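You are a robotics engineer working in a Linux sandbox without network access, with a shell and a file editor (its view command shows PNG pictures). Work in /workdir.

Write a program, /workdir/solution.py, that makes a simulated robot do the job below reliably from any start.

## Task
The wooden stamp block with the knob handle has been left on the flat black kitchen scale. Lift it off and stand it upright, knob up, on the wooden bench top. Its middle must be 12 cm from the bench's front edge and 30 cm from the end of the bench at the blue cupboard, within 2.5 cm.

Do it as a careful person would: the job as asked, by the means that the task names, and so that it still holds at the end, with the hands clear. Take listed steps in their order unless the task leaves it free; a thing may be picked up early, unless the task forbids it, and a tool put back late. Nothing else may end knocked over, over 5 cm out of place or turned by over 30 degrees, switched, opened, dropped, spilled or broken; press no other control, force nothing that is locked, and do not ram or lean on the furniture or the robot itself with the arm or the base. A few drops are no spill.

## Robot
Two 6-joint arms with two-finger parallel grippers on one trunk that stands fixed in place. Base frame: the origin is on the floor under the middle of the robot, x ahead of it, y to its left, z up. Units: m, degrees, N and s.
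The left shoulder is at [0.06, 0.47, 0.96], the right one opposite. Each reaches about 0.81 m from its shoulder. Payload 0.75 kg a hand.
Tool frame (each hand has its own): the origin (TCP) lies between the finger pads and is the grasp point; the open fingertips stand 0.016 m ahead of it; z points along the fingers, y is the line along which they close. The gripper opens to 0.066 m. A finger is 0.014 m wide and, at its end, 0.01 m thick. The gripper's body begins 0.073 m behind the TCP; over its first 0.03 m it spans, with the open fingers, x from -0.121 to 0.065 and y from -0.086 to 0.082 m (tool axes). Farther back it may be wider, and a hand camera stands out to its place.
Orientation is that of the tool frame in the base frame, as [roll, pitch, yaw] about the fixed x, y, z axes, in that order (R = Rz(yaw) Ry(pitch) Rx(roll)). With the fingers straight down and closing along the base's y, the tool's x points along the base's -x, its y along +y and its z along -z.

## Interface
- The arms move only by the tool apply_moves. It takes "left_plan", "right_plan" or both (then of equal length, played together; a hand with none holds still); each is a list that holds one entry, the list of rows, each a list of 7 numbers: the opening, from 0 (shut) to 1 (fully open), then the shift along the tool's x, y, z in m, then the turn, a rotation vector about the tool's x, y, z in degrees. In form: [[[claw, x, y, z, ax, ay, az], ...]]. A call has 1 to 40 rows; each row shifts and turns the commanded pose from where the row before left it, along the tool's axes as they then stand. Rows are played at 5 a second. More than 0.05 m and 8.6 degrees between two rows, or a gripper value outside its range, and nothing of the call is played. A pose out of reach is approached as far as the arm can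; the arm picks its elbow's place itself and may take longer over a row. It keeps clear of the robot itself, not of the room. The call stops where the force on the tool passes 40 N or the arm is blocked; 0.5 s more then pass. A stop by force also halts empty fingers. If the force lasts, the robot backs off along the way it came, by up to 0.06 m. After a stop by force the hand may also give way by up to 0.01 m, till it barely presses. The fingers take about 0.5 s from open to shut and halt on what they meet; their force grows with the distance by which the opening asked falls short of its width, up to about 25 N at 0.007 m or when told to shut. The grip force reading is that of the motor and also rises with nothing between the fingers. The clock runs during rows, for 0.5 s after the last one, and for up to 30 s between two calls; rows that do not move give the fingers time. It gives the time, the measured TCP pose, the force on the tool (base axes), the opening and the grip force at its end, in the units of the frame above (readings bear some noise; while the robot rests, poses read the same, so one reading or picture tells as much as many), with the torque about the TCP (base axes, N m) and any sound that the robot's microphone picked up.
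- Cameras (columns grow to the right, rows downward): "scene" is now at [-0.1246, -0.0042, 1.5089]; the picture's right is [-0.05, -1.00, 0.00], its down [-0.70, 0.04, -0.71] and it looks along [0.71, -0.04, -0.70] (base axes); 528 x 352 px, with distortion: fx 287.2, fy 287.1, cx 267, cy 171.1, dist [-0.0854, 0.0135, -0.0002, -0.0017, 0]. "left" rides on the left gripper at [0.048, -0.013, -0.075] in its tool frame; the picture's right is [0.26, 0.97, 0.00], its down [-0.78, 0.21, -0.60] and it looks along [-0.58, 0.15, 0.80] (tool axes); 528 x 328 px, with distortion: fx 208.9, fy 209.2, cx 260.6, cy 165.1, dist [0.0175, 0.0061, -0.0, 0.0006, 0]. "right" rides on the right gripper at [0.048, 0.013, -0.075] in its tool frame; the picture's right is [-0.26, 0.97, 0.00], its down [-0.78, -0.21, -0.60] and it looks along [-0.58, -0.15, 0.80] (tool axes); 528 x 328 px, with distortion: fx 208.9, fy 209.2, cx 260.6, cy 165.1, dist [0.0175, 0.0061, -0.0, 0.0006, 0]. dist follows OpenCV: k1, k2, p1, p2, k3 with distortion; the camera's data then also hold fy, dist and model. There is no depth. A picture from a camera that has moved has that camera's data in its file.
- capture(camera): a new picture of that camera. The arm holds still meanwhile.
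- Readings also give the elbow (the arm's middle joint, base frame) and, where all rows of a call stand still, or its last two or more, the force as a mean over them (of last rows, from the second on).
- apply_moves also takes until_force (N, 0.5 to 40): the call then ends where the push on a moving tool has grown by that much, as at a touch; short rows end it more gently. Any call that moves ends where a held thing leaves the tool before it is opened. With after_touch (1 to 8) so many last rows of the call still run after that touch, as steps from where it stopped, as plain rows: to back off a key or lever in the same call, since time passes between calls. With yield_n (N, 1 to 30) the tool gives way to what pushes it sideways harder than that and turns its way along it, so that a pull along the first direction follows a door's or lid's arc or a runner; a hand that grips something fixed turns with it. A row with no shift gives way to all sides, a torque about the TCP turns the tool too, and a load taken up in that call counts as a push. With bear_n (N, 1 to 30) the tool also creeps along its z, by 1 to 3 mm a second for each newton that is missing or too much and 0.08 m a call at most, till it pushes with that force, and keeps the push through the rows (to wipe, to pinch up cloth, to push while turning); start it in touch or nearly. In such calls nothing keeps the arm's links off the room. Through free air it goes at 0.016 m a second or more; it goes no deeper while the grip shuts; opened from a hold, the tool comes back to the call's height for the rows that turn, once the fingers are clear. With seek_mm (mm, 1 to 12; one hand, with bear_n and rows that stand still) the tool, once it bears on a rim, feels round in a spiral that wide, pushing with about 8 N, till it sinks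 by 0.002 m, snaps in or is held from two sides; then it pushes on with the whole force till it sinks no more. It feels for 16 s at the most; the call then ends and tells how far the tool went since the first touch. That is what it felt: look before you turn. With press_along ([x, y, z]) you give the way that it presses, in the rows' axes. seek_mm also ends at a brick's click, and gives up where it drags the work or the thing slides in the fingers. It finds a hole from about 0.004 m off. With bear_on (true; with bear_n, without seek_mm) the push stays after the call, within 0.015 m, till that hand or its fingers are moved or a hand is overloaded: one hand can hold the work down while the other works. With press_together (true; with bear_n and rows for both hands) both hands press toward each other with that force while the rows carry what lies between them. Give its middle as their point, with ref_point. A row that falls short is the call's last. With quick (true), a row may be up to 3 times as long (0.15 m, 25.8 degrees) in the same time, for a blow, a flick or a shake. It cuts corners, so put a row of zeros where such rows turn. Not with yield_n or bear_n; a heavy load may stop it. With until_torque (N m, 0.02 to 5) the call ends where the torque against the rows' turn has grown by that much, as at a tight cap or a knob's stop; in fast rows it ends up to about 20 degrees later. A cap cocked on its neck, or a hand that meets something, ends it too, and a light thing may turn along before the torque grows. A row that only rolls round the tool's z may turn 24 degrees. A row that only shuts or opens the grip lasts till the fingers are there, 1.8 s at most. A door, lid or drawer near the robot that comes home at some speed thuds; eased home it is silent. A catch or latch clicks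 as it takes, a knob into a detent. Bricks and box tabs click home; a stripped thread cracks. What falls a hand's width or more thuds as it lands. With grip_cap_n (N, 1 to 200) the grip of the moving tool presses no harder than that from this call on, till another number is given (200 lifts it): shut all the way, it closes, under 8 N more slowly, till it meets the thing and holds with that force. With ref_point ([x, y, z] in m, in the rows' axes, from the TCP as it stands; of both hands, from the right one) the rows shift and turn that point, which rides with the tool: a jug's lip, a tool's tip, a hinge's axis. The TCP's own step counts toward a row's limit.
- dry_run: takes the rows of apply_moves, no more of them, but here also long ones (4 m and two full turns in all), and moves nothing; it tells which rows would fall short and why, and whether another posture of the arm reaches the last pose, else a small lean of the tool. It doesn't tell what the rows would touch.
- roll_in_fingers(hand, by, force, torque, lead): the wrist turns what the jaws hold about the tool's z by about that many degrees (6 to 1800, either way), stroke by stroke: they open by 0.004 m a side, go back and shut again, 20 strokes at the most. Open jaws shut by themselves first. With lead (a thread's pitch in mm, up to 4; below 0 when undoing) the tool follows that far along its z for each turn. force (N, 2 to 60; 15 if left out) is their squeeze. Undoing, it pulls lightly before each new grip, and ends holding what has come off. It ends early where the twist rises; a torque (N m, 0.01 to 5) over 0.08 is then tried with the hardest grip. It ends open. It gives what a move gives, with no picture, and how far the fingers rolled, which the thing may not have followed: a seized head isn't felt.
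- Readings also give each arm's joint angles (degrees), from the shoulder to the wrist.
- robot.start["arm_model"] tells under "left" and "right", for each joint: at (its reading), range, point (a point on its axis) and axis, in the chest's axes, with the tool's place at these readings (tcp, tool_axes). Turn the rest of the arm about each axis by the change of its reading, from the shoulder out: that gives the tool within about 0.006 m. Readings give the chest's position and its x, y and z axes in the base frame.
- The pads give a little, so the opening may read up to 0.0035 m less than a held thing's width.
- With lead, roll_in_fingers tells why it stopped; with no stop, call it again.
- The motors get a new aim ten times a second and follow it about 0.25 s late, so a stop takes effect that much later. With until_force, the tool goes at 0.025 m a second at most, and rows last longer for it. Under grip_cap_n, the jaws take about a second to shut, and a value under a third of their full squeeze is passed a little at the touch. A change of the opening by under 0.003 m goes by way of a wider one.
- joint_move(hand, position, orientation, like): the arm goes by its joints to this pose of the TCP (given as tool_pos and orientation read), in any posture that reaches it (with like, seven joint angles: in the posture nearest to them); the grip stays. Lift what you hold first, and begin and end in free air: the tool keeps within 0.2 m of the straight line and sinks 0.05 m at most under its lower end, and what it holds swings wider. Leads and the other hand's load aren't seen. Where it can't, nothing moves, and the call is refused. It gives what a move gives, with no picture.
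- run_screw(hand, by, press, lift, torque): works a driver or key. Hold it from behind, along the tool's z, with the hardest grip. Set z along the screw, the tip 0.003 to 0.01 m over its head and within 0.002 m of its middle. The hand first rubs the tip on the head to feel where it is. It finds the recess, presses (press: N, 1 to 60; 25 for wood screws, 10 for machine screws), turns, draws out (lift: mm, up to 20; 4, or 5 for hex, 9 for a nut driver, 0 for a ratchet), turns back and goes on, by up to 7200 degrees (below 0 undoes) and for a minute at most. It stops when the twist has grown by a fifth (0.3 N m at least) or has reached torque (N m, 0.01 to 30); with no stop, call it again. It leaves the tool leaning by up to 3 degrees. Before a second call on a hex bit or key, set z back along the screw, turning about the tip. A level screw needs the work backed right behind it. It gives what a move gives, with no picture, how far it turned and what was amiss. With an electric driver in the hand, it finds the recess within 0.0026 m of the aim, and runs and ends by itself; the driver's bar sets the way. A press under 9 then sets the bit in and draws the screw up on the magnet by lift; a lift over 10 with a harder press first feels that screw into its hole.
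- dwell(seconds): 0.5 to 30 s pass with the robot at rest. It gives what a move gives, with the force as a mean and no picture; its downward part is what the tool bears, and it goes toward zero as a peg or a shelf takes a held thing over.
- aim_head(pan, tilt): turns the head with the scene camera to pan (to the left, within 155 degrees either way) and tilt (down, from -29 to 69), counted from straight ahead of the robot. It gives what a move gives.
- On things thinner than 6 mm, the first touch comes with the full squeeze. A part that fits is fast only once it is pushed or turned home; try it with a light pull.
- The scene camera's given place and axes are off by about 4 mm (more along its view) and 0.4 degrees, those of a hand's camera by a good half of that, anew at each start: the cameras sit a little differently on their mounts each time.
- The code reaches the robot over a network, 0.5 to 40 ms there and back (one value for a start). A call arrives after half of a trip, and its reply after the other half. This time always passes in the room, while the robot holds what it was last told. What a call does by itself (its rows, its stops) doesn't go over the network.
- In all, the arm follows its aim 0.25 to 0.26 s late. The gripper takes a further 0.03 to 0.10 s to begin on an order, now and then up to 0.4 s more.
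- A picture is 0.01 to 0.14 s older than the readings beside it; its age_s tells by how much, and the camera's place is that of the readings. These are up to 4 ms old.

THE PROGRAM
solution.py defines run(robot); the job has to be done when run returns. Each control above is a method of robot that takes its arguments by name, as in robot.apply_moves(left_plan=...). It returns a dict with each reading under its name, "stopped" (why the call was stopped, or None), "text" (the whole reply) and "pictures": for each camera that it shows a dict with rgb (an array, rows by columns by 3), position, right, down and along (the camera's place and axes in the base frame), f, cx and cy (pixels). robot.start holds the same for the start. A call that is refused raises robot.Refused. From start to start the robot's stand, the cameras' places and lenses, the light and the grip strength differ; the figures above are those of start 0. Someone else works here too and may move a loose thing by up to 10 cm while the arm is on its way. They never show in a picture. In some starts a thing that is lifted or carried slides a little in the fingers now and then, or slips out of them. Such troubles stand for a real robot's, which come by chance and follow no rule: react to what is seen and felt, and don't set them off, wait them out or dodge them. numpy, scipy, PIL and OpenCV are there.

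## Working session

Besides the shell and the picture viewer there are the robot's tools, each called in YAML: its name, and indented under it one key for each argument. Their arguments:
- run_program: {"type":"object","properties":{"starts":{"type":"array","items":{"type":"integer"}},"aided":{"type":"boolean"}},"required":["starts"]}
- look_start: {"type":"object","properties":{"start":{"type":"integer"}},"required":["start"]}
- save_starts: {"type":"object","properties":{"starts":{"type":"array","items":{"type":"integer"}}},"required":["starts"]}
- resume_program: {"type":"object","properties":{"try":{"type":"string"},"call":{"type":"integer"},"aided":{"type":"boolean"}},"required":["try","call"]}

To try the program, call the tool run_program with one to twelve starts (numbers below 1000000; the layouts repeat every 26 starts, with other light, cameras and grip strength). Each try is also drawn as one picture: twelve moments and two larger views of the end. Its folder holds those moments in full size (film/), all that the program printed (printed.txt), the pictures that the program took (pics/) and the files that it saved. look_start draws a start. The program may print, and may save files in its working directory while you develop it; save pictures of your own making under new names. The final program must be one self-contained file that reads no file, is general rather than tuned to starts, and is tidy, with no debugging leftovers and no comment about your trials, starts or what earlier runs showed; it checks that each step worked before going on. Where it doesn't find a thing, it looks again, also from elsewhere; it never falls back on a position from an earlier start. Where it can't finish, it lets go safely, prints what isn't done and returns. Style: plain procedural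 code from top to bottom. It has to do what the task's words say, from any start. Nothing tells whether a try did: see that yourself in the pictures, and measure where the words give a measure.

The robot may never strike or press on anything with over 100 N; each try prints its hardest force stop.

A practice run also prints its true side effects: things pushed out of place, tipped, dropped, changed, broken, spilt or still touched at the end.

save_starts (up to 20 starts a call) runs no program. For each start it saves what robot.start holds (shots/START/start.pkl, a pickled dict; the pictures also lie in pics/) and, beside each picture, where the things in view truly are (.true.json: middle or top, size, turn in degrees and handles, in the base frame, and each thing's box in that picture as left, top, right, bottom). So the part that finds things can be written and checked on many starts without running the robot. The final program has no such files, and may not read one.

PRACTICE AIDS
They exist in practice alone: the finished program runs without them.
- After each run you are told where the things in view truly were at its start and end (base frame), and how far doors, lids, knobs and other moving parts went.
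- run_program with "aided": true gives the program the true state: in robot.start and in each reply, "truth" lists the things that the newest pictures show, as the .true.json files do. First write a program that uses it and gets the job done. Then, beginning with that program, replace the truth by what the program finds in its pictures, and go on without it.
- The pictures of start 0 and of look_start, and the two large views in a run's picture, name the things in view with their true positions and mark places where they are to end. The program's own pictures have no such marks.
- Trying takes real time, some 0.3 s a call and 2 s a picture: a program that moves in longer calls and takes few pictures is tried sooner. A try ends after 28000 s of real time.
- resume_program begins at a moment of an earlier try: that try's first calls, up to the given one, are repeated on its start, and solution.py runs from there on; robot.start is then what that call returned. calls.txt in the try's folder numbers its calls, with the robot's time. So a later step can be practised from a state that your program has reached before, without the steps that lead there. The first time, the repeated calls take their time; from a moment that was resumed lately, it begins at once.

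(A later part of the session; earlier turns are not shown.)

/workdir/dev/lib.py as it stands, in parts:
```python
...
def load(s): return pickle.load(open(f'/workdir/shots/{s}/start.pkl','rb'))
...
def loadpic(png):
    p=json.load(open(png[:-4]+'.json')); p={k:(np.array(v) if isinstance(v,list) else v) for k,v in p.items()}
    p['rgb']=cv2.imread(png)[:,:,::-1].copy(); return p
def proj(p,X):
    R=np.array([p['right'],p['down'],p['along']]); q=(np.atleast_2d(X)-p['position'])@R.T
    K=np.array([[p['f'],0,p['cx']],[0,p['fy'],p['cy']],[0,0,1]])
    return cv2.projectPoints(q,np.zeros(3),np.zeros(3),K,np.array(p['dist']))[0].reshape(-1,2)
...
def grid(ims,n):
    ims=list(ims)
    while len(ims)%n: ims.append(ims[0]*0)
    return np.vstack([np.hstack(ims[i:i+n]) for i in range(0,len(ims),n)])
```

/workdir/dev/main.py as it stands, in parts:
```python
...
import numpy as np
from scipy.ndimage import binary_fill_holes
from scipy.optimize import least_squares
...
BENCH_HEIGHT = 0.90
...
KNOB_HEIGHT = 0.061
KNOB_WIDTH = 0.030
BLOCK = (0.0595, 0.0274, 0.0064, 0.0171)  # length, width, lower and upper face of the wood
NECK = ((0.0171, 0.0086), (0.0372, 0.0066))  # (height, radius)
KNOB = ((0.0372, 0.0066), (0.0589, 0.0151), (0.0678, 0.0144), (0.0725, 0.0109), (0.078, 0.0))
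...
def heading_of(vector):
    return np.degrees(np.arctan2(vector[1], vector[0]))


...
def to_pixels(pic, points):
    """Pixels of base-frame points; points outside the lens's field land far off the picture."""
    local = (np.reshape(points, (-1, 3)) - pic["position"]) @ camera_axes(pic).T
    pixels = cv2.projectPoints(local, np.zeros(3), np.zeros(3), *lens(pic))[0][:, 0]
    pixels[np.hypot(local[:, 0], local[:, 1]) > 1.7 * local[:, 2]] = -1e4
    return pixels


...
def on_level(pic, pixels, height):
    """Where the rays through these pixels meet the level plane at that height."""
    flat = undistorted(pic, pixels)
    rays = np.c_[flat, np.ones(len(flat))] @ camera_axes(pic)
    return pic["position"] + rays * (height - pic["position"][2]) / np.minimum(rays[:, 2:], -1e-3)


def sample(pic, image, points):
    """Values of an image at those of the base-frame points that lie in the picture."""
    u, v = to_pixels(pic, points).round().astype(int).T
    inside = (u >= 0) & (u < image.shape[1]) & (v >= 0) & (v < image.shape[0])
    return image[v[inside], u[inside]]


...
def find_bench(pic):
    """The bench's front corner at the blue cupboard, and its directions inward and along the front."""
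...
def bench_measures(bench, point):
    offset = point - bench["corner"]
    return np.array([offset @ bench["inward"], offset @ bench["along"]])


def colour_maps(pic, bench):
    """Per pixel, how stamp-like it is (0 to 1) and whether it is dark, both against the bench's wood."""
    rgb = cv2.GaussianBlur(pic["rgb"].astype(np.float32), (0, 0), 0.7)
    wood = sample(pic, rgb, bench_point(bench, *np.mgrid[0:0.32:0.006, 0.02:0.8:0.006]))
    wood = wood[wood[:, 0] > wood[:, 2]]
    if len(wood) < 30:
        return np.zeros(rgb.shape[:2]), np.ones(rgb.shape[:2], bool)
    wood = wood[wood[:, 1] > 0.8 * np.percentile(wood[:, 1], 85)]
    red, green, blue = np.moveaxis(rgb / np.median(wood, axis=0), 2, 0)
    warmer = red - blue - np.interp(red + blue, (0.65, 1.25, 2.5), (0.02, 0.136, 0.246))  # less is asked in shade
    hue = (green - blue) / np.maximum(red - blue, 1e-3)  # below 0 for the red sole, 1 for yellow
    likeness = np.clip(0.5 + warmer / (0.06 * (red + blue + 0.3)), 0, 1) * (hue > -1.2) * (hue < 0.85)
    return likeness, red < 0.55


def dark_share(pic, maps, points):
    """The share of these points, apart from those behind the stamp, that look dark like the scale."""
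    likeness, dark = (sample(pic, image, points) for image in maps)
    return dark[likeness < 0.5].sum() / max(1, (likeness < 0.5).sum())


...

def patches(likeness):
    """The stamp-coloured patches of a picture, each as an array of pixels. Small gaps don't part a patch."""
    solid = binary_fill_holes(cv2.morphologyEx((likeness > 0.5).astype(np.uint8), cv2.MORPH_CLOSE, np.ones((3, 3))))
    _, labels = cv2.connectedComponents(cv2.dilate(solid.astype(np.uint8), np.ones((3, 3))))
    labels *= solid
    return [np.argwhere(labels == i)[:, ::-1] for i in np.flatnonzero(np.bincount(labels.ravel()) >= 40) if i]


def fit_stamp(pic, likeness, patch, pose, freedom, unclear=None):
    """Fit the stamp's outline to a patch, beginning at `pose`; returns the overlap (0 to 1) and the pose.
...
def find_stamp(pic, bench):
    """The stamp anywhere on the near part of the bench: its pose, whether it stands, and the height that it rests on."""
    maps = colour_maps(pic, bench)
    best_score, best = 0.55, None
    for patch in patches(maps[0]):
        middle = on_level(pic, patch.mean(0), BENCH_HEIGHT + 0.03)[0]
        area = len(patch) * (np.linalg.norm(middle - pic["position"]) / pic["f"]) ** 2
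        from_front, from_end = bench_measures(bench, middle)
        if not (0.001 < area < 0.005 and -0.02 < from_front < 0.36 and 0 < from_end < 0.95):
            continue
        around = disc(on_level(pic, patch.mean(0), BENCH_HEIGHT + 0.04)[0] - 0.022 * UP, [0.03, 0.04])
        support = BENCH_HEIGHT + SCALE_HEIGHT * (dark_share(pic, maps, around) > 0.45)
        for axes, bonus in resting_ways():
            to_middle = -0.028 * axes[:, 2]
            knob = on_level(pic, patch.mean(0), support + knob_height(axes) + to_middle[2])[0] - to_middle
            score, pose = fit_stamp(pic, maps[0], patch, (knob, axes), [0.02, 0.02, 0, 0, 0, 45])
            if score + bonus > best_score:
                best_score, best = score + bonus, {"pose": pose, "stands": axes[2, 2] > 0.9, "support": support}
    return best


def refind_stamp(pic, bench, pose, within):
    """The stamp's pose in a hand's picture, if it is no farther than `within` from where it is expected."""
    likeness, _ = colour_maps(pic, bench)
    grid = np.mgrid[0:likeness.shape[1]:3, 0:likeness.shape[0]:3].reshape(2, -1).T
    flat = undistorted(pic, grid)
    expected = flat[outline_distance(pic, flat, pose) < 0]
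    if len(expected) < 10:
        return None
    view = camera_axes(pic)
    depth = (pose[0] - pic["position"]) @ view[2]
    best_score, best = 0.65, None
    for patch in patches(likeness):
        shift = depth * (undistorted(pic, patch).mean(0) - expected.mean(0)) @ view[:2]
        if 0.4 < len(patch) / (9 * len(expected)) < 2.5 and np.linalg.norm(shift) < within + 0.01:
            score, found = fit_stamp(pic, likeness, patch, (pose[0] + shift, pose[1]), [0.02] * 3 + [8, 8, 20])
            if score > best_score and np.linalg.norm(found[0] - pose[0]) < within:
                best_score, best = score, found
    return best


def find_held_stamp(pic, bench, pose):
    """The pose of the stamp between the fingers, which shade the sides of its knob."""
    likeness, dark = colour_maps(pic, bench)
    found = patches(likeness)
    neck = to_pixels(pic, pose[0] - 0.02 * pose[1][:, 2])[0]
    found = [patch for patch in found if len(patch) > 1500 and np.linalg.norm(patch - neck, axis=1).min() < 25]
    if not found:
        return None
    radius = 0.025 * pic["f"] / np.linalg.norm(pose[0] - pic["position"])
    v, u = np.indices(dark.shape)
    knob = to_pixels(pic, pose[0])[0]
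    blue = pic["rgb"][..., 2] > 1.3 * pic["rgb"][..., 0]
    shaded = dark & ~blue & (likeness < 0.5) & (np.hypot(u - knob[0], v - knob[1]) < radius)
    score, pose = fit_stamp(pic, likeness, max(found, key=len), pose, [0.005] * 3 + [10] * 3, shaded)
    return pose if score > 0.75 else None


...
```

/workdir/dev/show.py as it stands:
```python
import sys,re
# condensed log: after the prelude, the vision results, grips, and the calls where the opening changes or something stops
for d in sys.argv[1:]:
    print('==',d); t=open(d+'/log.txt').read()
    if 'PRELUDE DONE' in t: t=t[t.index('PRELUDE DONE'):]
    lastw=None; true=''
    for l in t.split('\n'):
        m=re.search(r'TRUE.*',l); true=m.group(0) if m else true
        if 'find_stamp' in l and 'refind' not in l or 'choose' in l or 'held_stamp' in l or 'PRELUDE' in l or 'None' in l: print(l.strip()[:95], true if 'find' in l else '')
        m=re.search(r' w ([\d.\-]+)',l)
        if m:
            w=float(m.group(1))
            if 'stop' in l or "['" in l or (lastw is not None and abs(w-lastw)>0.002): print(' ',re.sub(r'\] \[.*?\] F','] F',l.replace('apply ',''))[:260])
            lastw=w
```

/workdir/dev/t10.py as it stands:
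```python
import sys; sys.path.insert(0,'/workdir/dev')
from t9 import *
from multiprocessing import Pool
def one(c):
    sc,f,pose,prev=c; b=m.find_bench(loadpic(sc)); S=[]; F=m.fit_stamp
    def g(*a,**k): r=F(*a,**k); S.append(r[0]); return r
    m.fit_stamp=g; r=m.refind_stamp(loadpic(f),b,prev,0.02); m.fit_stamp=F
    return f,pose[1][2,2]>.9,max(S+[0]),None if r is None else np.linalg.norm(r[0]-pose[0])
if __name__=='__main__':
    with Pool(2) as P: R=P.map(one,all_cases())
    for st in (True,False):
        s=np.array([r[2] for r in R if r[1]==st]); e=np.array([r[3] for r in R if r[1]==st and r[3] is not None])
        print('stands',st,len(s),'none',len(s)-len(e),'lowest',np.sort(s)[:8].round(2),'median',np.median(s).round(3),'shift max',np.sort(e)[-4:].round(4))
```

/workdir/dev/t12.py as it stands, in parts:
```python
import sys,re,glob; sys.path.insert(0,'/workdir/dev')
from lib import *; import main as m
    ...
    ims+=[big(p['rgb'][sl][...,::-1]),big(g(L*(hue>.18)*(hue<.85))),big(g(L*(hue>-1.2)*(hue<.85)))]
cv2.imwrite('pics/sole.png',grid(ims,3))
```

run_program:
  starts: [6,7,8,9,10,11]
  aided: true

```text
start 6: the program ran to its end; ended at 85 s after 72 calls; force stops 0; side effects: none; picture: runs/015_start6/film.png
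truly, at the start (base frame, m): rubber stamp middle [0.462, 0.15, 0.957], turned 0.0 degrees; packing bench top top [0.619, 0.35, 0.9], turned -90.0 degrees; kitchen scale tare button middle [0.358, 0.095, 0.919], slid to -0.0 (shut 0.0, open 0.002); kitchen scale middle [0.444, 0.15, 0.909], turned -90.0 degrees; lot card middle [0.384, 0.38, 0.901], turned -90.0 degrees; right packing bench drawer middle [0.492, 0.021, 0.778], slid to 0.0 (shut 0.0, open 0.415); large sizing ring middle [0.66, 0.086, 0.949], turned 0.0 degrees; small onion middle [0.657, -0.144, 0.938], turned 0.0 degrees; onion middle [0.666, -0.074, 0.941], turned 0.0 degrees; lot card middle [0.394, 0.53, 0.901], turned -86.0 degrees; marker pen middle [0.674, 0.25, 0.909], turned -82.0 degrees; onion middle [0.664, -0.241, 0.939], turned 0.0 degrees
truly, at the end (base frame, m): rubber stamp middle [0.418, -0.092, 0.939], turned -135.0 degrees; packing bench top top [0.619, 0.35, 0.9], turned -90.0 degrees; lot card middle [0.384, 0.38, 0.901], turned -90.0 degrees; lot card middle [0.394, 0.53, 0.901], turned -86.0 degrees; ink pad middle [0.584, 0.49, 0.908], turned 0.0 degrees; kitchen scale middle [0.444, 0.15, 0.909], turned -90.0 degrees
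truly, parts that move: kitchen scale tare button slides from 0 (shut) to 2 (open) mm: -0 at the start, -0 to -0 on the way, -0 at the end; right packing bench drawer slides from 0 (shut) to 415 (open) mm: 0 at the start, 0 to 0 on the way, 0 at the end
Done: the stamp stands 12.1 cm from the front edge and 30.2 cm from the end at the cupboard.

start 7: the program ran to its end; ended at 127 s after 101 calls; force stops 0; side effects: none; picture: runs/015_start7/film.png
truly, at the start (base frame, m): rubber stamp middle [0.512, 0.2, 0.957], turned 0.0 degrees; packing bench top top [0.669, 0.4, 0.9], turned -90.0 degrees; kitchen scale tare button middle [0.408, 0.145, 0.919], slid to -0.0 (shut 0.0, open 0.002); kitchen scale middle [0.494, 0.2, 0.909], turned -90.0 degrees; lot card middle [0.434, 0.43, 0.901], turned -90.0 degrees; large sizing ring middle [0.71, 0.136, 0.949], turned 0.0 degrees; right packing bench drawer middle [0.542, 0.071, 0.778], slid to 0.0 (shut 0.0, open 0.415); lot card middle [0.444, 0.58, 0.901], turned -86.0 degrees; marker pen middle [0.724, 0.3, 0.909], turned -82.0 degrees; ink pad middle [0.634, 0.54, 0.908], turned 0.0 degrees
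truly, at the end (base frame, m): rubber stamp middle [0.472, -0.048, 0.939], turned 154.0 degrees; packing bench top top [0.669, 0.4, 0.9], turned -90.0 degrees; lot card middle [0.434, 0.43, 0.901], turned -90.0 degrees; lot card middle [0.444, 0.58, 0.901], turned -86.0 degrees; kitchen scale middle [0.494, 0.2, 0.909], turned -90.0 degrees; ink pad middle [0.634, 0.54, 0.908], turned 0.0 degrees
truly, parts that move: kitchen scale tare button slides from 0 (shut) to 2 (open) mm: -0 at the start, -0 to -0 on the way, -0 at the end; right packing bench drawer slides from 0 (shut) to 415 (open) mm: 0 at the start, 0 to 0 on the way, 0 at the end
Attempt 2: the hand did not find the stamp where it had been seen.
Done: the stamp stands 12.3 cm from the front edge and 30.2 cm from the end at the cupboard.

start 8: the program ran to its end; ended at 57 s after 51 calls; force stops 0; side effects: none; picture: runs/015_start8/film.png
truly, at the start (base frame, m): rubber stamp middle [0.462, 0.2, 0.957], turned 0.0 degrees; packing bench top top [0.619, 0.4, 0.9], turned -90.0 degrees; kitchen scale tare button middle [0.358, 0.145, 0.919], slid to -0.0 (shut 0.0, open 0.002); kitchen scale middle [0.444, 0.2, 0.909], turned -90.0 degrees; lot card middle [0.384, 0.43, 0.901], turned -90.0 degrees; large sizing ring middle [0.66, 0.136, 0.949], turned 0.0 degrees; right packing bench drawer middle [0.492, 0.071, 0.778], slid to 0.0 (shut 0.0, open 0.415); small onion middle [0.657, -0.094, 0.938], turned 0.0 degrees; marker pen middle [0.674, 0.3, 0.909], turned -82.0 degrees; onion middle [0.666, -0.024, 0.941], turned 0.0 degrees; onion middle [0.664, -0.191, 0.939], turned 0.0 degrees
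truly, at the end (base frame, m): rubber stamp middle [0.41, -0.059, 0.939], turned -67.0 degrees; packing bench top top [0.619, 0.4, 0.9], turned -90.0 degrees; lot card middle [0.384, 0.43, 0.901], turned -90.0 degrees; lot card middle [0.394, 0.58, 0.901], turned -86.0 degrees; kitchen scale middle [0.444, 0.2, 0.909], turned -90.0 degrees; kitchen scale tare button middle [0.358, 0.145, 0.919], slid to -0.0 (shut 0.0, open 0.002); ink pad middle [0.584, 0.54, 0.908], turned 0.0 degrees
truly, parts that move: kitchen scale tare button slides from 0 (shut) to 2 (open) mm: -0 at the start, -0 to -0 on the way, -0 at the end; right packing bench drawer slides from 0 (shut) to 415 (open) mm: 0 at the start, 0 to 0 on the way, 0 at the end
Done: the stamp stands 11.7 cm from the front edge and 29.4 cm from the end at the cupboard.

start 9: the program ran to its end; ended at 93 s after 74 calls; force stops 0; side effects: none; picture: runs/015_start9/film.png
truly, at the start (base frame, m): rubber stamp middle [0.512, 0.2, 0.957], turned 0.0 degrees; packing bench top top [0.669, 0.4, 0.9], turned -90.0 degrees; kitchen scale tare button middle [0.408, 0.145, 0.919], slid to -0.0 (shut 0.0, open 0.002); lot card middle [0.444, 0.58, 0.901], turned -86.0 degrees; microfibre cloth middle [0.535, 0.969, 0.903]; kitchen scale middle [0.494, 0.2, 0.909], turned -90.0 degrees; left packing bench drawer middle [0.542, 0.729, 0.778], slid to 0.0 (shut 0.0, open 0.415); lot card middle [0.434, 0.43, 0.901], turned -90.0 degrees; right packing bench drawer middle [0.542, 0.071, 0.778], slid to 0.0 (shut 0.0, open 0.415); small onion middle [0.707, -0.094, 0.938], turned 0.0 degrees; ink pad middle [0.634, 0.54, 0.908], turned 0.0 degrees
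truly, at the end (base frame, m): rubber stamp middle [0.465, -0.043, 0.939], turned -125.0 degrees; packing bench top top [0.669, 0.4, 0.9], turned -90.0 degrees; lot card middle [0.434, 0.43, 0.901], turned -90.0 degrees; lot card middle [0.444, 0.58, 0.901], turned -86.0 degrees; kitchen scale tare button middle [0.408, 0.145, 0.919], slid to -0.0 (shut 0.0, open 0.002); kitchen scale middle [0.494, 0.2, 0.909], turned -90.0 degrees; ink pad middle [0.634, 0.54, 0.908], turned 0.0 degrees
truly, parts that move: kitchen scale tare button slides from 0 (shut) to 2 (open) mm: -0 at the start, -0 to -0 on the way, -0 at the end; left packing bench drawer slides from 0 (shut) to 415 (open) mm: 0 at the start, 0 to 0 on the way, 0 at the end; right packing bench drawer slides from 0 (shut) to 415 (open) mm: 0 at the start, 0 to 0 on the way, 0 at the end
Done: the stamp stands 12.0 cm from the front edge and 30.2 cm from the end at the cupboard.

start 10: the program ran to its end; ended at 348 s after 212 calls; force stops 0; side effects: none; picture: runs/015_start10/film.png
truly, at the start (base frame, m): rubber stamp middle [0.462, 0.2, 0.957], turned 0.0 degrees; packing bench top top [0.619, 0.4, 0.9], turned -90.0 degrees; kitchen scale tare button middle [0.358, 0.145, 0.919], slid to -0.0 (shut 0.0, open 0.002); kitchen scale middle [0.444, 0.2, 0.909], turned -90.0 degrees; lot card middle [0.384, 0.43, 0.901], turned -90.0 degrees; large sizing ring middle [0.66, 0.136, 0.949], turned 0.0 degrees; lot card middle [0.394, 0.58, 0.901], turned -86.0 degrees; marker pen middle [0.674, 0.3, 0.909], turned -82.0 degrees; right packing bench drawer middle [0.492, 0.071, 0.778], slid to 0.0 (shut 0.0, open 0.415); small onion middle [0.657, -0.094, 0.938],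 turned 0.0 degrees; ink pad middle [0.584, 0.54, 0.908], turned 0.0 degrees; onion middle [0.666, -0.024, 0.941], turned 0.0 degrees; onion middle [0.664, -0.191, 0.939], turned 0.0 degrees
truly, at the end (base frame, m): rubber stamp middle [0.464, 0.208, 0.934], turned -66.0 degrees; packing bench top top [0.619, 0.4, 0.9], turned -90.0 degrees; lot card middle [0.384, 0.43, 0.901], turned -90.0 degrees; lot card middle [0.394, 0.58, 0.901], turned -86.0 degrees; kitchen scale middle [0.444, 0.2, 0.909], turned -90.0 degrees; kitchen scale tare button middle [0.358, 0.145, 0.919], slid to -0.0 (shut 0.0, open 0.002); ink pad middle [0.584, 0.54, 0.908], turned 0.0 degrees
truly, parts that move: kitchen scale tare button slides from 0 (shut) to 2 (open) mm: -0 at the start, -0 to -0 on the way, -0 at the end; right packing bench drawer slides from 0 (shut) to 415 (open) mm: 0 at the start, 0 to 0 on the way, 0 at the end
Attempt 1: the hand did not find the stamp where it had been seen.
Attempt 2: the hand did not find the stamp where it had been seen.
Attempt 3: the hand did not find the stamp where it had been seen.
Attempt 4: the hand did not find the stamp where it had been seen.
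Attempt 5: the hand did not find the stamp where it had been seen.
Attempt 6: the hand did not find the stamp where it had been seen.
Attempt 7: the hand did not find the stamp where it had been seen.
Attempt 8: the hand did not find the stamp where it had been seen.
Attempt 9: the hand did not find the stamp where it had been seen.
Attempt 10: the hand did not find the stamp where it had been seen.
Not done: the stamp lies 17.2 cm from the front edge and 57.8 cm from the end at the cupboard.

start 11: the program ran to its end; ended at 54 s after 50 calls; force stops 0; side effects: none; picture: runs/015_start11/film.png
truly, at the start (base frame, m): rubber stamp middle [0.462, 0.2, 0.957], turned 0.0 degrees; packing bench top top [0.619, 0.4, 0.9], turned -90.0 degrees; lot card middle [0.394, 0.58, 0.901], turned -86.0 degrees; kitchen scale tare button middle [0.358, 0.145, 0.919], slid to -0.0 (shut 0.0, open 0.002); microfibre cloth middle [0.485, 0.969, 0.903]; kitchen scale middle [0.444, 0.2, 0.909], turned -90.0 degrees; left packing bench drawer middle [0.492, 0.729, 0.778], slid to 0.0 (shut 0.0, open 0.415); lot card middle [0.384, 0.43, 0.901], turned -90.0 degrees; right packing bench drawer middle [0.492, 0.071, 0.778], slid to 0.0 (shut 0.0, open 0.415); small onion middle [0.657, -0.094, 0.938], turned 0.0 degrees; onion middle [0.666, -0.024, 0.941], turned 0.0 degrees; onion middle [0.664, -0.191, 0.939], turned 0.0 degrees; scrubbing brush middle [0.674, 0.733, 0.942], turned -90.0 degrees; ink pad middle [0.584, 0.54, 0.908], turned 0.0 degrees; large sizing ring middle [0.66, 0.136, 0.949], turned 0.0 degrees; onion middle [0.716, -0.143, 0.942], turned 0.0 degrees
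truly, at the end (base frame, m): rubber stamp middle [0.421, -0.05, 0.939], turned 119.0 degrees; packing bench top top [0.619, 0.4, 0.9], turned -90.0 degrees; lot card middle [0.384, 0.43, 0.901], turned -90.0 degrees; lot card middle [0.394, 0.58, 0.901], turned -86.0 degrees; kitchen scale middle [0.444, 0.2, 0.909], turned -90.0 degrees; kitchen scale tare button middle [0.358, 0.145, 0.919], slid to -0.0 (shut 0.0, open 0.002); ink pad middle [0.584, 0.54, 0.908], turned 0.0 degrees
truly, parts that move: kitchen scale tare button slides from 0 (shut) to 2 (open) mm: -0 at the start, -0 to -0 on the way, -0 at the end; left packing bench drawer slides from 0 (shut) to 415 (open) mm: 0 at the start, 0 to 0 on the way, 0 at the end; right packing bench drawer slides from 0 (shut) to 415 (open) mm: 0 at the start, 0 to 0 on the way, 0 at the end
Done: the stamp stands 12.1 cm from the front edge and 29.8 cm from the end at the cupboard.
```

```bash
cd /workdir && python dev/show.py runs/015_start7 runs/015_start8 | cut -c1-190; sed -n '/PRELUDE/,$p' runs/015_start10/log.txt | head -48 | cut -c1-200;  ls runs/015_start10/pics/*.png | sed -n 8,22p
```

```text
== runs/015_start7
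PRELUDE DONE 0.0 1 60 
find_stamp [0.5466 0.2374 0.9331] axis [ 56. -14.] yaw 76 stands False on 0.918 TRUE [0.543, 0.231, 0.934] yaw 78.0 tilt 89
choose_grips left [-14.  40.   0.] [-100   40    0] 
  34 l 39.6 [0.5365, 0.2308, 0.9417] F [-12.3, 6.0, 0.7] w 0.029    TRUE [0.543, 0.231, 0.934] yaw 77.0 tilt 89
  42 l 50.9 [0.4279, -0.0349, 0.9275] F [3.9, -4.4, 1.4] w 0.066    TRUE [0.427, -0.039, 0.916] yaw -9.0 tilt 89
find_stamp [ 0.4301 -0.0321  0.9151] axis [-10. -56.] yaw -10 stands False on 0.900 TRUE [0.427, -0.039, 0.916] yaw -9.0 tilt 89
choose_grips right [80. 42.  0.] [ 69.  46. 180.] 
refind_stamp None TRUE [0.492, -0.061, 0.916] yaw -10.0 tilt 89
find_stamp [ 0.5122 -0.0605  0.9151] axis [-12. -56.] yaw -12 stands False on 0.900 TRUE [0.51, -0.068, 0.916] yaw -10.0 tilt 89
choose_grips right [78. 42.  0.] [ 69.  46. 180.] 
  63 r 82.3 [0.5123, -0.0744, 0.9228] F [-15.0, -10.2, 0.8] w 0.0298    TRUE [0.507, -0.066, 0.916] yaw -13.0 tilt 89
  71 r 95.1 [0.4394, -0.045, 0.9658] F [5.2, 3.9, 2.8] w 0.0661    TRUE [0.432, -0.036, 0.961] yaw 157.0 tilt 0
find_stamp [ 0.4322 -0.0327  0.961 ] axis [0. 0.] yaw 157 stands True on 0.900 TRUE [0.432, -0.036, 0.961] yaw 157.0 tilt 0
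choose_grips right [50. 35.  0.] [46. 35.  0.] 
  84 r 111.2 [0.4377, -0.0479, 0.945] F [-1.7, -2.1, 3.1] w 0.0296    TRUE [0.432, -0.035, 0.961] yaw 157.0 tilt 0
find_held_stamp [ 0.4348 -0.0514  0.9725] axis [ 4. -1.] yaw 153 TRUE [0.434, -0.037, 0.98] yaw 157.0 tilt 2
find_held_stamp [ 0.4692 -0.0654  0.9793] axis [ 4. -3.] yaw 150 TRUE [0.468, -0.052, 0.987] yaw 153.0 tilt 1
  97 r 121.4 [0.4783, -0.0622, 0.9423] F [0.5, -0.2, 3.4] w 0.0654    TRUE [0.472, -0.048, 0.961] yaw 154.0 tilt 0
find_stamp [ 0.4728 -0.0445  0.961 ] axis [0. 0.] yaw -25 stands True on 0.900 TRUE [0.472, -0.048, 0.961] yaw 154.0 tilt 0
== runs/015_start8
PRELUDE DONE 0.7 1 -60 
find_stamp [0.468  0.0473 0.961 ] axis [0. 0.] yaw -49 stands True on 0.900 TRUE [0.457, 0.042, 0.961] yaw -59.0 tilt 0
choose_grips left [-46.  35.   0.] [-55.  35.   0.] 
  34 l 40.9 [0.4592, 0.0464, 0.9522] F [-13.8, 13.3, -0.2] w 0.0297    TRUE [0.457, 0.04, 0.961] yaw -59.0 tilt 0
find_held_stamp [0.4592 0.0463 0.9859] axis [2. 1.] yaw -58 TRUE [0.459, 0.039, 0.987] yaw -59.0 tilt 2
find_held_stamp [ 0.4128 -0.0429  0.9832] axis [4. 4.] yaw -66 TRUE [0.412, -0.05, 0.985] yaw -67.0 tilt 3
  47 l 51.8 [0.4149, -0.0515, 0.9499] F [1.9, -2.9, 5.2] w 0.0654    TRUE [0.41, -0.059, 0.961] yaw -67.0 tilt 0
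find_stamp [ 0.4212 -0.0553  0.961 ] axis [0. 0.] yaw 120 stands True on 0.900 TRUE [0.41, -0.059, 0.961] yaw -67.0 tilt 0
PRELUDE DONE 0.0 -1 -75
22 joint r 25.6 [0.2213, -0.3995, 1.1169] [-179.8, -0.9, 179.8] F [3.9, 2.2, 0.2] w 0.0661    TRUE [0.484, 0.217, 0.934] yaw -66.0 tilt 89
23 joint l 26.4 [0.273, 0.4391, 1.1154] [-180.0, -1.4, -179.8] F [10.5, -2.1, 8.1] w 0.066    TRUE [0.484, 0.217, 0.934] yaw -66.0 tilt 89
25 capture scene  TRUE [0.484, 0.217, 0.934] yaw -66.0 tilt 89
    find_bench [ 0.3056 -0.3524  0.9   ]
    find_stamp None
27 capture scene  TRUE [0.484, 0.217, 0.934] yaw -66.0 tilt 89
    find_bench [ 0.3041 -0.3539  0.9   ]
    find_stamp None
29 capture scene  TRUE [0.484, 0.217, 0.934] yaw -66.0 tilt 89
    find_bench [ 0.3076 -0.3522  0.9   ]
    find_stamp None
31 capture scene  TRUE [0.484, 0.217, 0.934] yaw -66.0 tilt 89
    find_bench [ 0.3042 -0.3503  0.9   ]
    find_stamp [0.6772 0.2487 0.961 ] axis [0. 0.] yaw 105 stands True on 0.900
    choose_grips left [-20.  40.   0.] [-55.  40.   0.]
32 apply l 37.3 [0.5896, 0.2832, 1.0189] [179.9, 38.7, 160.3] F [-17.4, 5.6, -3.3] w 0.066    TRUE [0.484, 0.217, 0.934] yaw -66.0 tilt 89
33 capture left  TRUE [0.484, 0.217, 0.934] yaw -66.0 tilt 89
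    refind_stamp None
34 apply l 39.7 [0.4979, 0.3219, 1.0895] [-180.0, 37.9, 160.2] F [16.1, -5.8, 5.7] w 0.066    TRUE [0.484, 0.217, 0.934] yaw -66.0 tilt 89
35 joint l 41.4 [0.2746, 0.4377, 1.1152] [179.9, -0.8, 179.6] F [12.4, -3.2, 7.6] w 0.066    TRUE [0.484, 0.217, 0.934] yaw -66.0 tilt 89
37 capture scene  TRUE [0.484, 0.217, 0.934] yaw -66.0 tilt 89
    find_bench [ 0.3059 -0.3523  0.9   ]
    find_stamp None
39 capture scene  TRUE [0.484, 0.217, 0.934] yaw -66.0 tilt 89
    find_bench [ 0.3042 -0.3534  0.9   ]
    find_stamp None
41 capture scene  TRUE [0.484, 0.217, 0.934] yaw -66.0 tilt 89
    find_bench [ 0.3074 -0.3521  0.9   ]
    find_stamp None
43 capture scene  TRUE [0.484, 0.217, 0.934] yaw -66.0 tilt 89
    find_bench [ 0.3043 -0.3502  0.9   ]
    find_stamp None
45 capture scene  TRUE [0.484, 0.217, 0.934] yaw -66.0 tilt 89
    find_bench [ 0.3013 -0.3529  0.9   ]
    find_stamp [0.48   0.2091 0.9331] axis [-16. -55.] yaw -16 stands False on 0.918
    choose_grips left [-106.   40.    0.] [-110   40    0]
46 apply l 59.8 [0.5037, 0.2996, 1.014] [-178.7, 39.5, 75.4] F [-20.2, 1.0, -4.7] w 0.066    TRUE [0.484, 0.217, 0.934] yaw -66.0 tilt 89
47 capture left  TRUE [0.484, 0.217, 0.934] yaw -66.0 tilt 89
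    refind_stamp None
48 apply l 62.1 [0.4741, 0.3585, 1.0818] [-176.9, 40.5, 75.9] F [24.0, 1.1, 6.9] w 0.066    TRUE [0.484, 0.217, 0.934] yaw -66.0 tilt 89
49 joint l 64.2 [0.2736, 0.4394, 1.1156] [179.9, -1.4, 179.9] F [12.2, -0.2, 9.0] w 0.066    TRUE [0.484, 0.217, 0.934] yaw -66.0 tilt 89
51 capture scene  TRUE [0.484, 0.217, 0.934] yaw -66.0 tilt 89
    find_bench [ 0.3056 -0.3523  0.9   ]
    find_stamp None
53 capture scene  TRUE [0.484, 0.217, 0.934] yaw -66.0 tilt 89
    find_bench [ 0.304  -0.3535  0.9   ]
    find_stamp None
runs/015_start10/pics/013_left.png
runs/015_start10/pics/029_scene.png
runs/015_start10/pics/031_scene.png
runs/015_start10/pics/033_scene.png
runs/015_start10/pics/035_scene.png
runs/015_start10/pics/037_left.png
runs/015_start10/pics/042_scene.png
runs/015_start10/pics/044_scene.png
runs/015_start10/pics/046_scene.png
runs/015_start10/pics/048_scene.png
runs/015_start10/pics/050_scene.png
runs/015_start10/pics/053_left.png
runs/015_start10/pics/058_scene.png
runs/015_start10/pics/060_scene.png
runs/015_start10/pics/062_scene.png
```

```bash
cd /workdir && cat > dev/t13.py <<'E'
import sys,re,glob; sys.path.insert(0,'/workdir/dev')
from lib import *; import main as m
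ims=[]
for f in sys.argv[2:]:
    p=loadpic(f); b=m.find_bench(p); L,D=m.colour_maps(p,b)
    c=m.to_pixels(p,np.array(eval(sys.argv[1])))[0].astype(int)
    sl=np.s_[c[1]-40:c[1]+25,c[0]-45:c[0]+35]
    big=lambda a:cv2.resize(a,None,fx=5,fy=5,interpolation=cv2.INTER_NEAREST)
    g=lambda a:np.repeat((a[sl]*255).astype(np.uint8)[...,None],3,2)
    S=[]; F=m.fit_stamp
    def h(*a,**k): r=F(*a,**k); S.append(r[0]); return r
    m.fit_stamp=h; s=m.find_stamp(p,b); m.fit_stamp=F
    print(f,[(len(q),q.mean(0).round()) for q in m.patches(L) if np.abs(q.mean(0)-c).max()<45],np.round(S,2))
    ims+=[big(p['rgb'][sl][...,::-1]),big(g(L))]
cv2.imwrite('pics/sole.png',grid(ims,2))
E
python dev/t13.py "[0.484,0.217,0.934]" runs/015_start10/pics/0{29,35,50}_scene.png
```

```text
runs/015_start10/pics/029_scene.png [(57, array([203., 119.])), (62, array([203., 149.])), (69, array([207., 160.]))] []
runs/015_start10/pics/035_scene.png [(68, array([199.,  69.])), (67, array([201., 100.])), (77, array([205., 111.]))] [0.43 0.47 0.53 0.46 0.4  0.5  0.4  0.45 0.45 0.36 0.41 0.39 0.45 0.44 0.42 0.41 0.44 0.4  0.42 0.4 ]
runs/015_start10/pics/050_scene.png [(88, array([ 74., 157.])), (92, array([ 86., 188.])), (114, array([ 96., 198.]))] [0.38 0.37 0.46 0.39 0.39 0.45 0.39 0.35 0.42 0.28 0.39 0.29 0.39 0.3  0.38 0.34 0.42 0.38 0.4  0.45 0.51 0.43 0.43 0.51 0.43 0.46 0.38 0.47 0.45 0.65 0.43 0.23 0.41 0.47 0.41 0.48 0.62 0.24 0.67
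 0.44 0.21 0.33 0.33 0.34 0.43 0.33 0.43 0.33 0.35 0.31 0.3  0.31 0.42 0.26 0.42 0.29 0.35 0.31 0.34 0.32]
```

View /workdir/pics/sole.png

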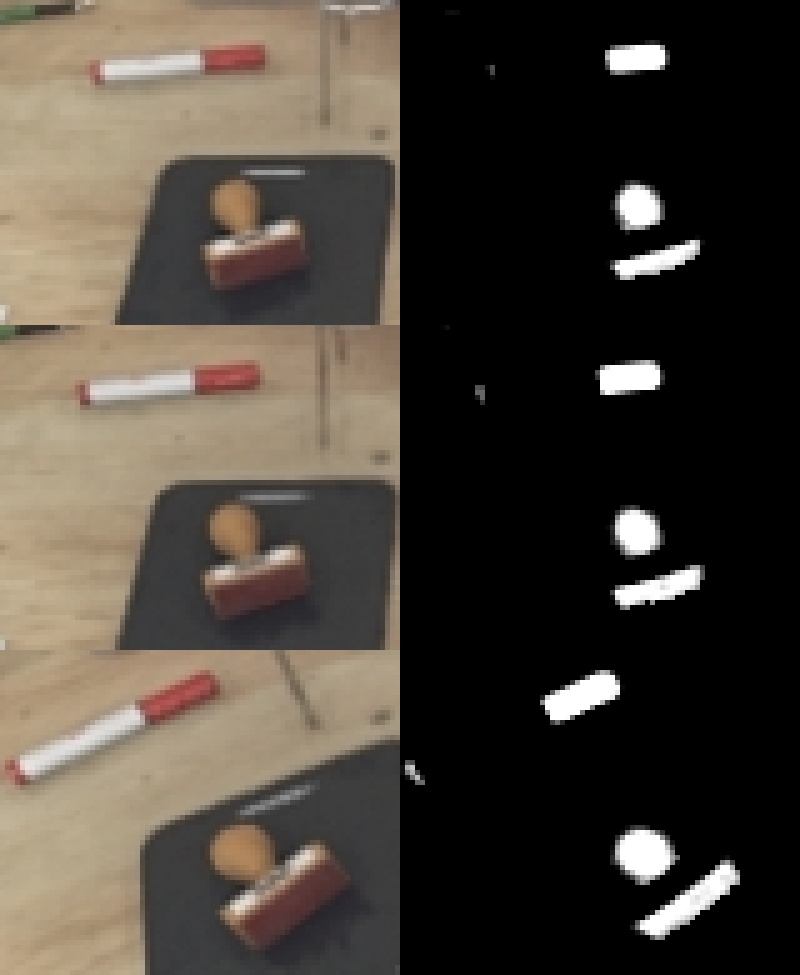

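```bash
cd /workdir && cat > dev/t14.py <<'E'
import sys,re,glob; sys.path.insert(0,'/workdir/dev')
from lib import *; import main as m
for f in sys.argv[1:]:
    p=loadpic(f); b=m.find_bench(p); L,D=m.colour_maps(p,b)
    for q in m.patches(L):
        mid=m.on_level(p,q.mean(0),.93)[0]; ms=m.bench_measures(b,mid)
        if -.02<ms[0]<.45 and 0<ms[1]<.95: print(f[-14:],len(q),q.mean(0).round(),ms,round(len(q)*(np.linalg.norm(mid-p['position'])/p['f'])**2,5))
E
python dev/t14.py runs/015_start10/pics/0{29,35,50}_scene.png runs/012_start0/pics/*_scene.png; ls runs/015_start10/pics/*.png | sed -n 20,40p | xargs -n1 basename | tr '\n' ' '
```

```text
/029_scene.png 57 [203. 119.] [0.353  0.5927] 0.0009
/029_scene.png 62 [203. 149.] [0.186  0.5635] 0.00074
/029_scene.png 69 [207. 160.] [0.136  0.5428] 0.00075
/035_scene.png 68 [199.  69.] [0.3506 0.5911] 0.00107
/035_scene.png 67 [201. 100.] [0.1868 0.5623] 0.00079
/035_scene.png 77 [205. 111.] [0.1353 0.5408] 0.00083
/050_scene.png 88 [ 74. 157.] [0.3494 0.5881] 0.00142
/050_scene.png 92 [ 86. 188.] [0.1852 0.5612] 0.00113
/050_scene.png 114 [ 96. 198.] [0.1346 0.5396] 0.00127
/000_scene.png 238 [202. 168.] [0.186  0.5565] 0.00211
/004_scene.png 81 [207. 112.] [0.3549 0.599 ] 0.00096
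/004_scene.png 244 [214. 148.] [0.182  0.5545] 0.00214
/035_scene.png 82 [208. 112.] [0.3556 0.5988] 0.00097
/035_scene.png 284 [304. 162.] [0.1228 0.2984] 0.00221
058_scene.png 060_scene.png 062_scene.png 064_scene.png 066_left.png 071_left.png 075_right.png 079_left.png 084_scene.png 086_scene.png 088_scene.png 090_scene.png 092_left.png 096_left.png 100_right.png 103_left.png 108_scene.png 110_scene.png 112_left.png 116_left.png 120_right.png 
```

```bash
cd /workdir && python - <<'E'
s=open('dev/main.py').read()
def rep(a,b):
    global s
    assert s.count(a)==1,a
    s=s.replace(a,b)
rep('''    """Per pixel, how stamp-like it is (0 to 1) and whether it is dark, both against the bench's wood."""''',
    '''    """Per pixel, against the bench's wood: how stamp-like it is (0 to 1), whether it is dark, whether it is red."""''')
rep('''        return np.zeros(rgb.shape[:2]), np.ones(rgb.shape[:2], bool)''','''        return np.zeros(rgb.shape[:2]), np.ones(rgb.shape[:2], bool), np.zeros(rgb.shape[:2], bool)''')
rep('''    return likeness, red < 0.55''','''    return likeness, red < 0.55, hue < 0.18''')
rep('''    likeness, dark = (sample(pic, image, points) for image in maps)''','''    likeness, dark, _ = (sample(pic, image, points) for image in maps)''')
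rep('''def patches(likeness):
    """The stamp-coloured patches of a picture, each as an array of pixels. Small gaps don't part a patch."""
    solid = binary_fill_holes(cv2.morphologyEx((likeness > 0.5).astype(np.uint8), cv2.MORPH_CLOSE, np.ones((3, 3))))
    _, labels = cv2.connectedComponents(cv2.dilate(solid.astype(np.uint8), np.ones((3, 3))))
    labels *= solid
''','''def patches(likeness, gap):
    """The stamp-coloured patches of a picture, each as an array of pixels; pieces `gap` pixels apart count as one."""
    solid = binary_fill_holes(cv2.morphologyEx((likeness > 0.5).astype(np.uint8), cv2.MORPH_CLOSE, np.ones((3, 3))))
    _, labels = cv2.connectedComponents(cv2.dilate(solid.astype(np.uint8), np.ones((int(gap) + 1,) * 2)))
    labels *= solid
''')
rep('''    maps = colour_maps(pic, bench)
    best_score, best = 0.55, None
    for patch in patches(maps[0]):
''','''    likeness, _, red = maps = colour_maps(pic, bench)
    best_score, best = 0.55, None
    for patch in patches(likeness, LABEL_WIDTH * pic["f"] / (pic["position"][2] - BENCH_HEIGHT)):
''')
rep('''        if not (0.001 < area < 0.005 and -0.02 < from_front < 0.36 and 0 < from_end < 0.95):
            continue
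''','''        wooden = 1 - red[patch[:, 1], patch[:, 0]].mean()
        if not (0.001 < area < 0.005 and wooden > 0.35 and -0.02 < from_front < 0.36 and 0 < from_end < 0.95):
            continue
''')
rep("fit_stamp(pic, maps[0], patch, (knob, axes)","fit_stamp(pic, likeness, patch, (knob, axes)")
rep("    likeness, _ = colour_maps(pic, bench)\n","    likeness, _, _ = colour_maps(pic, bench)\n")
rep("    for patch in patches(likeness):\n        shift","    for patch in patches(likeness, LABEL_WIDTH * pic[\"f\"] / depth):\n        shift")
rep("    likeness, dark = colour_maps(pic, bench)\n    found = patches(likeness)\n","    likeness, dark, _ = colour_maps(pic, bench)\n")
rep("    found = [patch for patch in found if len(patch) > 1500 and np.linalg.norm(patch - neck, axis=1).min() < 25]","    found = [patch for patch in patches(likeness, 2)\n             if len(patch) > 1500 and np.linalg.norm(patch - neck, axis=1).min() < 25]")
rep("KNOB_WIDTH = 0.030\n","KNOB_WIDTH = 0.030\nLABEL_WIDTH = 0.011  # the white label on the block's side, which can cut the stamp's colour in two\n")
open('dev/main.py','w').write(s)
E
cat > dev/t15.py <<'E'
# head (and hand-look) fits against the logged truth
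import sys,re,glob,os; sys.path.insert(0,'/workdir/dev')
from lib import *; import main as m
from multiprocessing import Pool
def cases(d):
    pics=sorted(glob.glob(d+'/pics/*.png'))[3:]; out=[]; i=-1; L=open(d+'/log.txt').read().split('\n'); seen=set()
    for k,l in enumerate(L):
        if ' capture ' in l:
            i+=1
            if i>=len(pics): break
            if 'scene' in l: sc=pics[i]
            nxt=[x for x in L[k+1:k+8] if x.startswith('   ')]
            r=re.search(r'TRUE \[(.*?)\] yaw (\S+) tilt (\S+)',l)
            if r and ('scene' in l or (nxt and nxt[0].strip().startswith('find_stamp'))):
                key=(r.group(0),tuple(np.round(json.load(open(pics[i][:-4]+'.json'))['along'],1)))
                if key in seen: continue
                seen.add(key)
                out.append((sc,pics[i],np.array(r.group(1).split(','),float),float(r.group(2)),float(r.group(3))))
    return out
def one(c):
    sc,f,k,yaw,tilt=c; b=m.find_bench(loadpic(sc))
    if b is None: return f,'nobench'
    S=[]; F=m.fit_stamp
    def g(*a,**k): r=F(*a,**k); S.append(r[0]); return r
    m.fit_stamp=g; s=m.find_stamp(loadpic(f),b); m.fit_stamp=F
    if s is None: return f,'none',len(S),round(max(S+[0]),2),k,yaw,tilt
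    e=s['pose'][0]-k; dy=(m.heading_of(s['pose'][1][:,0])-yaw+90)%180-90
    ok=s['stands']==(tilt<20) and np.linalg.norm(e[:2])<.025 and abs(e[2])<.005 and abs(dy)<25
    return f,'ok' if ok else 'BAD',len(S),round(max(S),2),e.round(3),round(dy),s['stands'],yaw,tilt
if __name__=='__main__':
    C=[c for pat in sys.argv[1:] for d in sorted(glob.glob(pat)) if os.path.exists(d+'/log.txt') for c in cases(d)]
    with Pool(2) as P: R=P.map(one,C)
    for r in R:
        if r[1]!='ok' or r[2]!=20 or r[3]<.66: print(*r)
    print(len(R),sum(r[1]=='ok' for r in R))
E
time python dev/t15.py 'runs/015*' 'runs/013*' 'runs/014*'; time python dev/t10.py
```

```text
runs/015_start10/pics/029_scene.png ok 20 0.55 [ 0.    -0.006 -0.001] -2 False -66.0 89.0
runs/015_start10/pics/031_scene.png ok 20 0.55 [-0.002 -0.008 -0.001] 0 False -66.0 89.0
runs/015_start10/pics/033_scene.png none 20 0.53 [0.484 0.217 0.934] -66.0 89.0
runs/015_start10/pics/035_scene.png BAD 20 0.55 [-0.049 -0.022  0.045] -8 True -66.0 89.0
runs/015_start10/pics/050_scene.png ok 20 0.6 [-0.005 -0.009 -0.001] 0 False -66.0 89.0
runs/015_start10/pics/066_left.png ok 20 0.64 [ 0.013 -0.018 -0.001] -4 False -66.0 89.0
65 63
stands True 324 none 0 lowest [0.79 0.8  0.81 0.82 0.83 0.84 0.85 0.86] median 0.97 shift max [0.0059 0.0062 0.0063 0.0065]
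stands False 92 none 0 lowest [0.68 0.79 0.83 0.85 0.86 0.87 0.87 0.88] median 0.943 shift max [0.0053 0.006  0.0066 0.0107]
real	1m10.434s
user	2m3.290s
sys	0m0.624s

real	1m9.994s
user	2m13.799s
sys	0m2.585s
```

```bash
cd /workdir && cp dev/main.py dev/main_v3.py && python - <<'E'
s=open('dev/main.py').read()
def rep(a,b):
    global s
    assert s.count(a)==1,a
    s=s.replace(a,b)
rep('''    """Per pixel, against the bench's wood: how stamp-like it is (0 to 1), whether it is dark, whether it is red."""''',
    '''    """Per pixel, against the bench's wood: how stamp-like it is (0 to 1) and whether it is dark, red or white."""''')
rep('''    if len(wood) < 30:
        return np.zeros(rgb.shape[:2]), np.ones(rgb.shape[:2], bool), np.zeros(rgb.shape[:2], bool)
''','''    if len(wood) < 30:
        nowhere = np.zeros(rgb.shape[:2], bool)
        return {"likeness": 0.0 * nowhere, "dark": ~nowhere, "red": nowhere, "white": nowhere}
''')
rep('''    return likeness, red < 0.55, hue < 0.18''','''    return {"likeness": likeness, "dark": red < 0.55, "red": hue < 0.18, "white": (red > 0.6) & (blue > 1.08 * red)}''')
rep('''    likeness, dark, _ = (sample(pic, image, points) for image in maps)''','''    likeness, dark = sample(pic, maps["likeness"], points), sample(pic, maps["dark"], points)''')
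rep('''    likeness, _, red = maps = colour_maps(pic, bench)
''','''    maps = colour_maps(pic, bench)
''')
rep('''    for patch in patches(likeness, LABEL_WIDTH * pic["f"] / (pic["position"][2] - BENCH_HEIGHT)):''','''    for patch in patches(maps["likeness"], LABEL_WIDTH * pic["f"] / (pic["position"][2] - BENCH_HEIGHT)):''')
rep('''1 - red[patch[:, 1], patch[:, 0]].mean()''','''1 - maps["red"][patch[:, 1], patch[:, 0]].mean()''')
rep('''fit_stamp(pic, likeness, patch, (knob, axes), [0.02, 0.02, 0, 0, 0, 45])''','''fit_stamp(pic, maps["likeness"], patch, (knob, axes), [0.02, 0.02, 0, 0, 0, 45], maps["white"])''')
rep("    likeness, _, _ = colour_maps(pic, bench)\n","    likeness = colour_maps(pic, bench)[\"likeness\"]\n")
rep("    likeness, dark, _ = colour_maps(pic, bench)\n","    maps = colour_maps(pic, bench)\n    likeness, dark = maps[\"likeness\"], maps[\"dark\"]\n")
open('dev/main.py','w').write(s)
E
time python dev/t15.py 'runs/015*' 'runs/013*' 'runs/014*'; sed -i 's/L,D=m.colour_maps(p,b)/M=m.colour_maps(p,b); L=np.maximum(M["likeness"],.4*M["white"])/; s/m.patches(L)/m.patches(L,5)/' dev/t13.py;  python dev/t13.py "[0.484,0.217,0.934]" runs/015_start10/pics/0{29,33,35}_scene.png
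```

```text
runs/015_start10/pics/029_scene.png ok 20 0.59 [ 0.004 -0.004 -0.001] -1 False -66.0 89.0
runs/015_start10/pics/031_scene.png ok 20 0.6 [ 0.001 -0.007 -0.001] 0 False -66.0 89.0
runs/015_start10/pics/033_scene.png ok 20 0.57 [ 0.006 -0.003 -0.001] -1 False -66.0 89.0
runs/015_start10/pics/035_scene.png ok 20 0.61 [ 0.001 -0.004 -0.001] -2 False -66.0 89.0
runs/015_start10/pics/050_scene.png ok 20 0.65 [-0.002 -0.008 -0.001] -1 False -66.0 89.0
65 65
runs/015_start10/pics/029_scene.png [(57, array([203., 119.])), (131, array([205., 155.]))] [0.53 0.54 0.55 0.54 0.3  0.51 0.4  0.5  0.58 0.34 0.59 0.26 0.19 0.45 0.33 0.45 0.39 0.31 0.41 0.29]
runs/015_start10/pics/033_scene.png [(55, array([263., 133.])), (123, array([260., 168.]))] [0.53 0.53 0.52 0.53 0.29 0.5  0.28 0.51 0.57 0.28 0.57 0.24 0.39 0.45 0.34 0.46 0.38 0.29 0.38 0.31]
runs/015_start10/pics/035_scene.png [(68, array([199.,  69.])), (144, array([203., 106.]))] [0.54 0.54 0.54 0.54 0.3  0.5  0.26 0.5  0.6  0.33 0.61 0.31 0.19 0.45 0.31 0.44 0.37 0.32 0.38 0.31]
real	1m5.586s
user	1m57.626s
sys	0m0.536s
```

View /workdir/pics/sole.png

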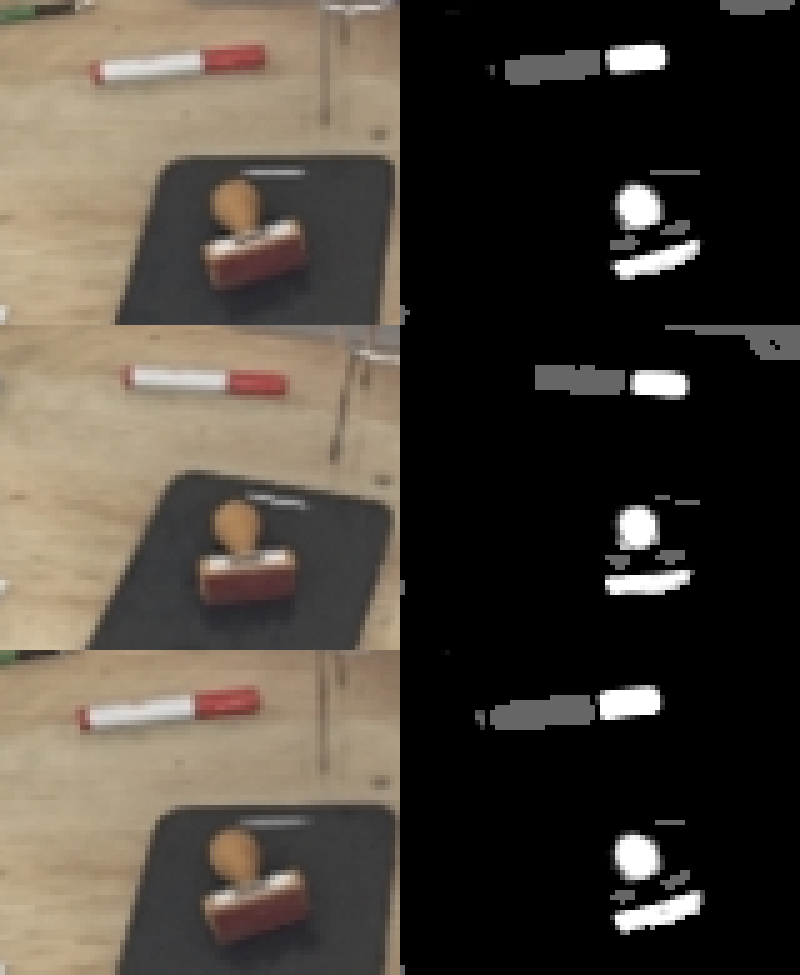

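```bash
cd /workdir && python - <<'E'
s=open('dev/main.py').read()
def rep(a,b):
    global s
    assert s.count(a)==1,a
    s=s.replace(a,b)
rep(" * (hue > -1.2) * (hue < 0.85)"," * (hue < 0.85)")
rep('''    return {"likeness": likeness, "dark": red < 0.55, "red": hue < 0.18, "white": (red > 0.6) & (blue > 1.08 * red)}''',
'''    white = binary_dilation((red > 0.6) & (blue > 1.08 * red)) & (likeness < 0.5)
    return {"likeness": likeness, "dark": red < 0.55, "red": hue < 0.18, "white": white}''')
rep("import binary_fill_holes","import binary_dilation, binary_fill_holes")
open('dev/main.py','w').write(s)
E
time python dev/t15.py 'runs/00[6-9]*' 'runs/01*'; python dev/t13.py "[0.484,0.217,0.934]" runs/015_start10/pics/0{29,33,35}_scene.png
```

```text
runs/015_start10/pics/033_scene.png ok 20 0.63 [ 0.006 -0.003 -0.001] 0 False -66.0 89.0
135 135
runs/015_start10/pics/029_scene.png [(57, array([203., 119.])), (134, array([205., 155.]))] [0.59 0.59 0.59 0.59 0.34 0.53 0.3  0.54 0.66 0.4  0.66 0.38 0.22 0.46 0.36 0.47 0.41 0.39 0.42 0.37]
runs/015_start10/pics/033_scene.png [(55, array([263., 133.])), (126, array([260., 168.]))] [0.58 0.58 0.57 0.57 0.35 0.53 0.33 0.53 0.63 0.35 0.63 0.3  0.62 0.45 0.37 0.48 0.4  0.48 0.41 0.34]
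runs/015_start10/pics/035_scene.png [(68, array([199.,  69.])), (148, array([203., 106.]))] [0.6  0.6  0.59 0.59 0.3  0.54 0.31 0.54 0.67 0.38 0.67 0.34 0.42 0.47 0.33 0.47 0.4  0.35 0.4  0.34]
real	2m25.128s
user	4m39.647s
sys	0m0.358s
```

```bash
cd /workdir && (cat dev/main.py; echo "SEED=5; FS=[0.0,0.1,0.9]; SIDES=[-1]; YAWS=[-75,-60,60,0,30]"; cat dev/topple2.py dev/hook.py) > solution.py
```

```text
(no output)
```

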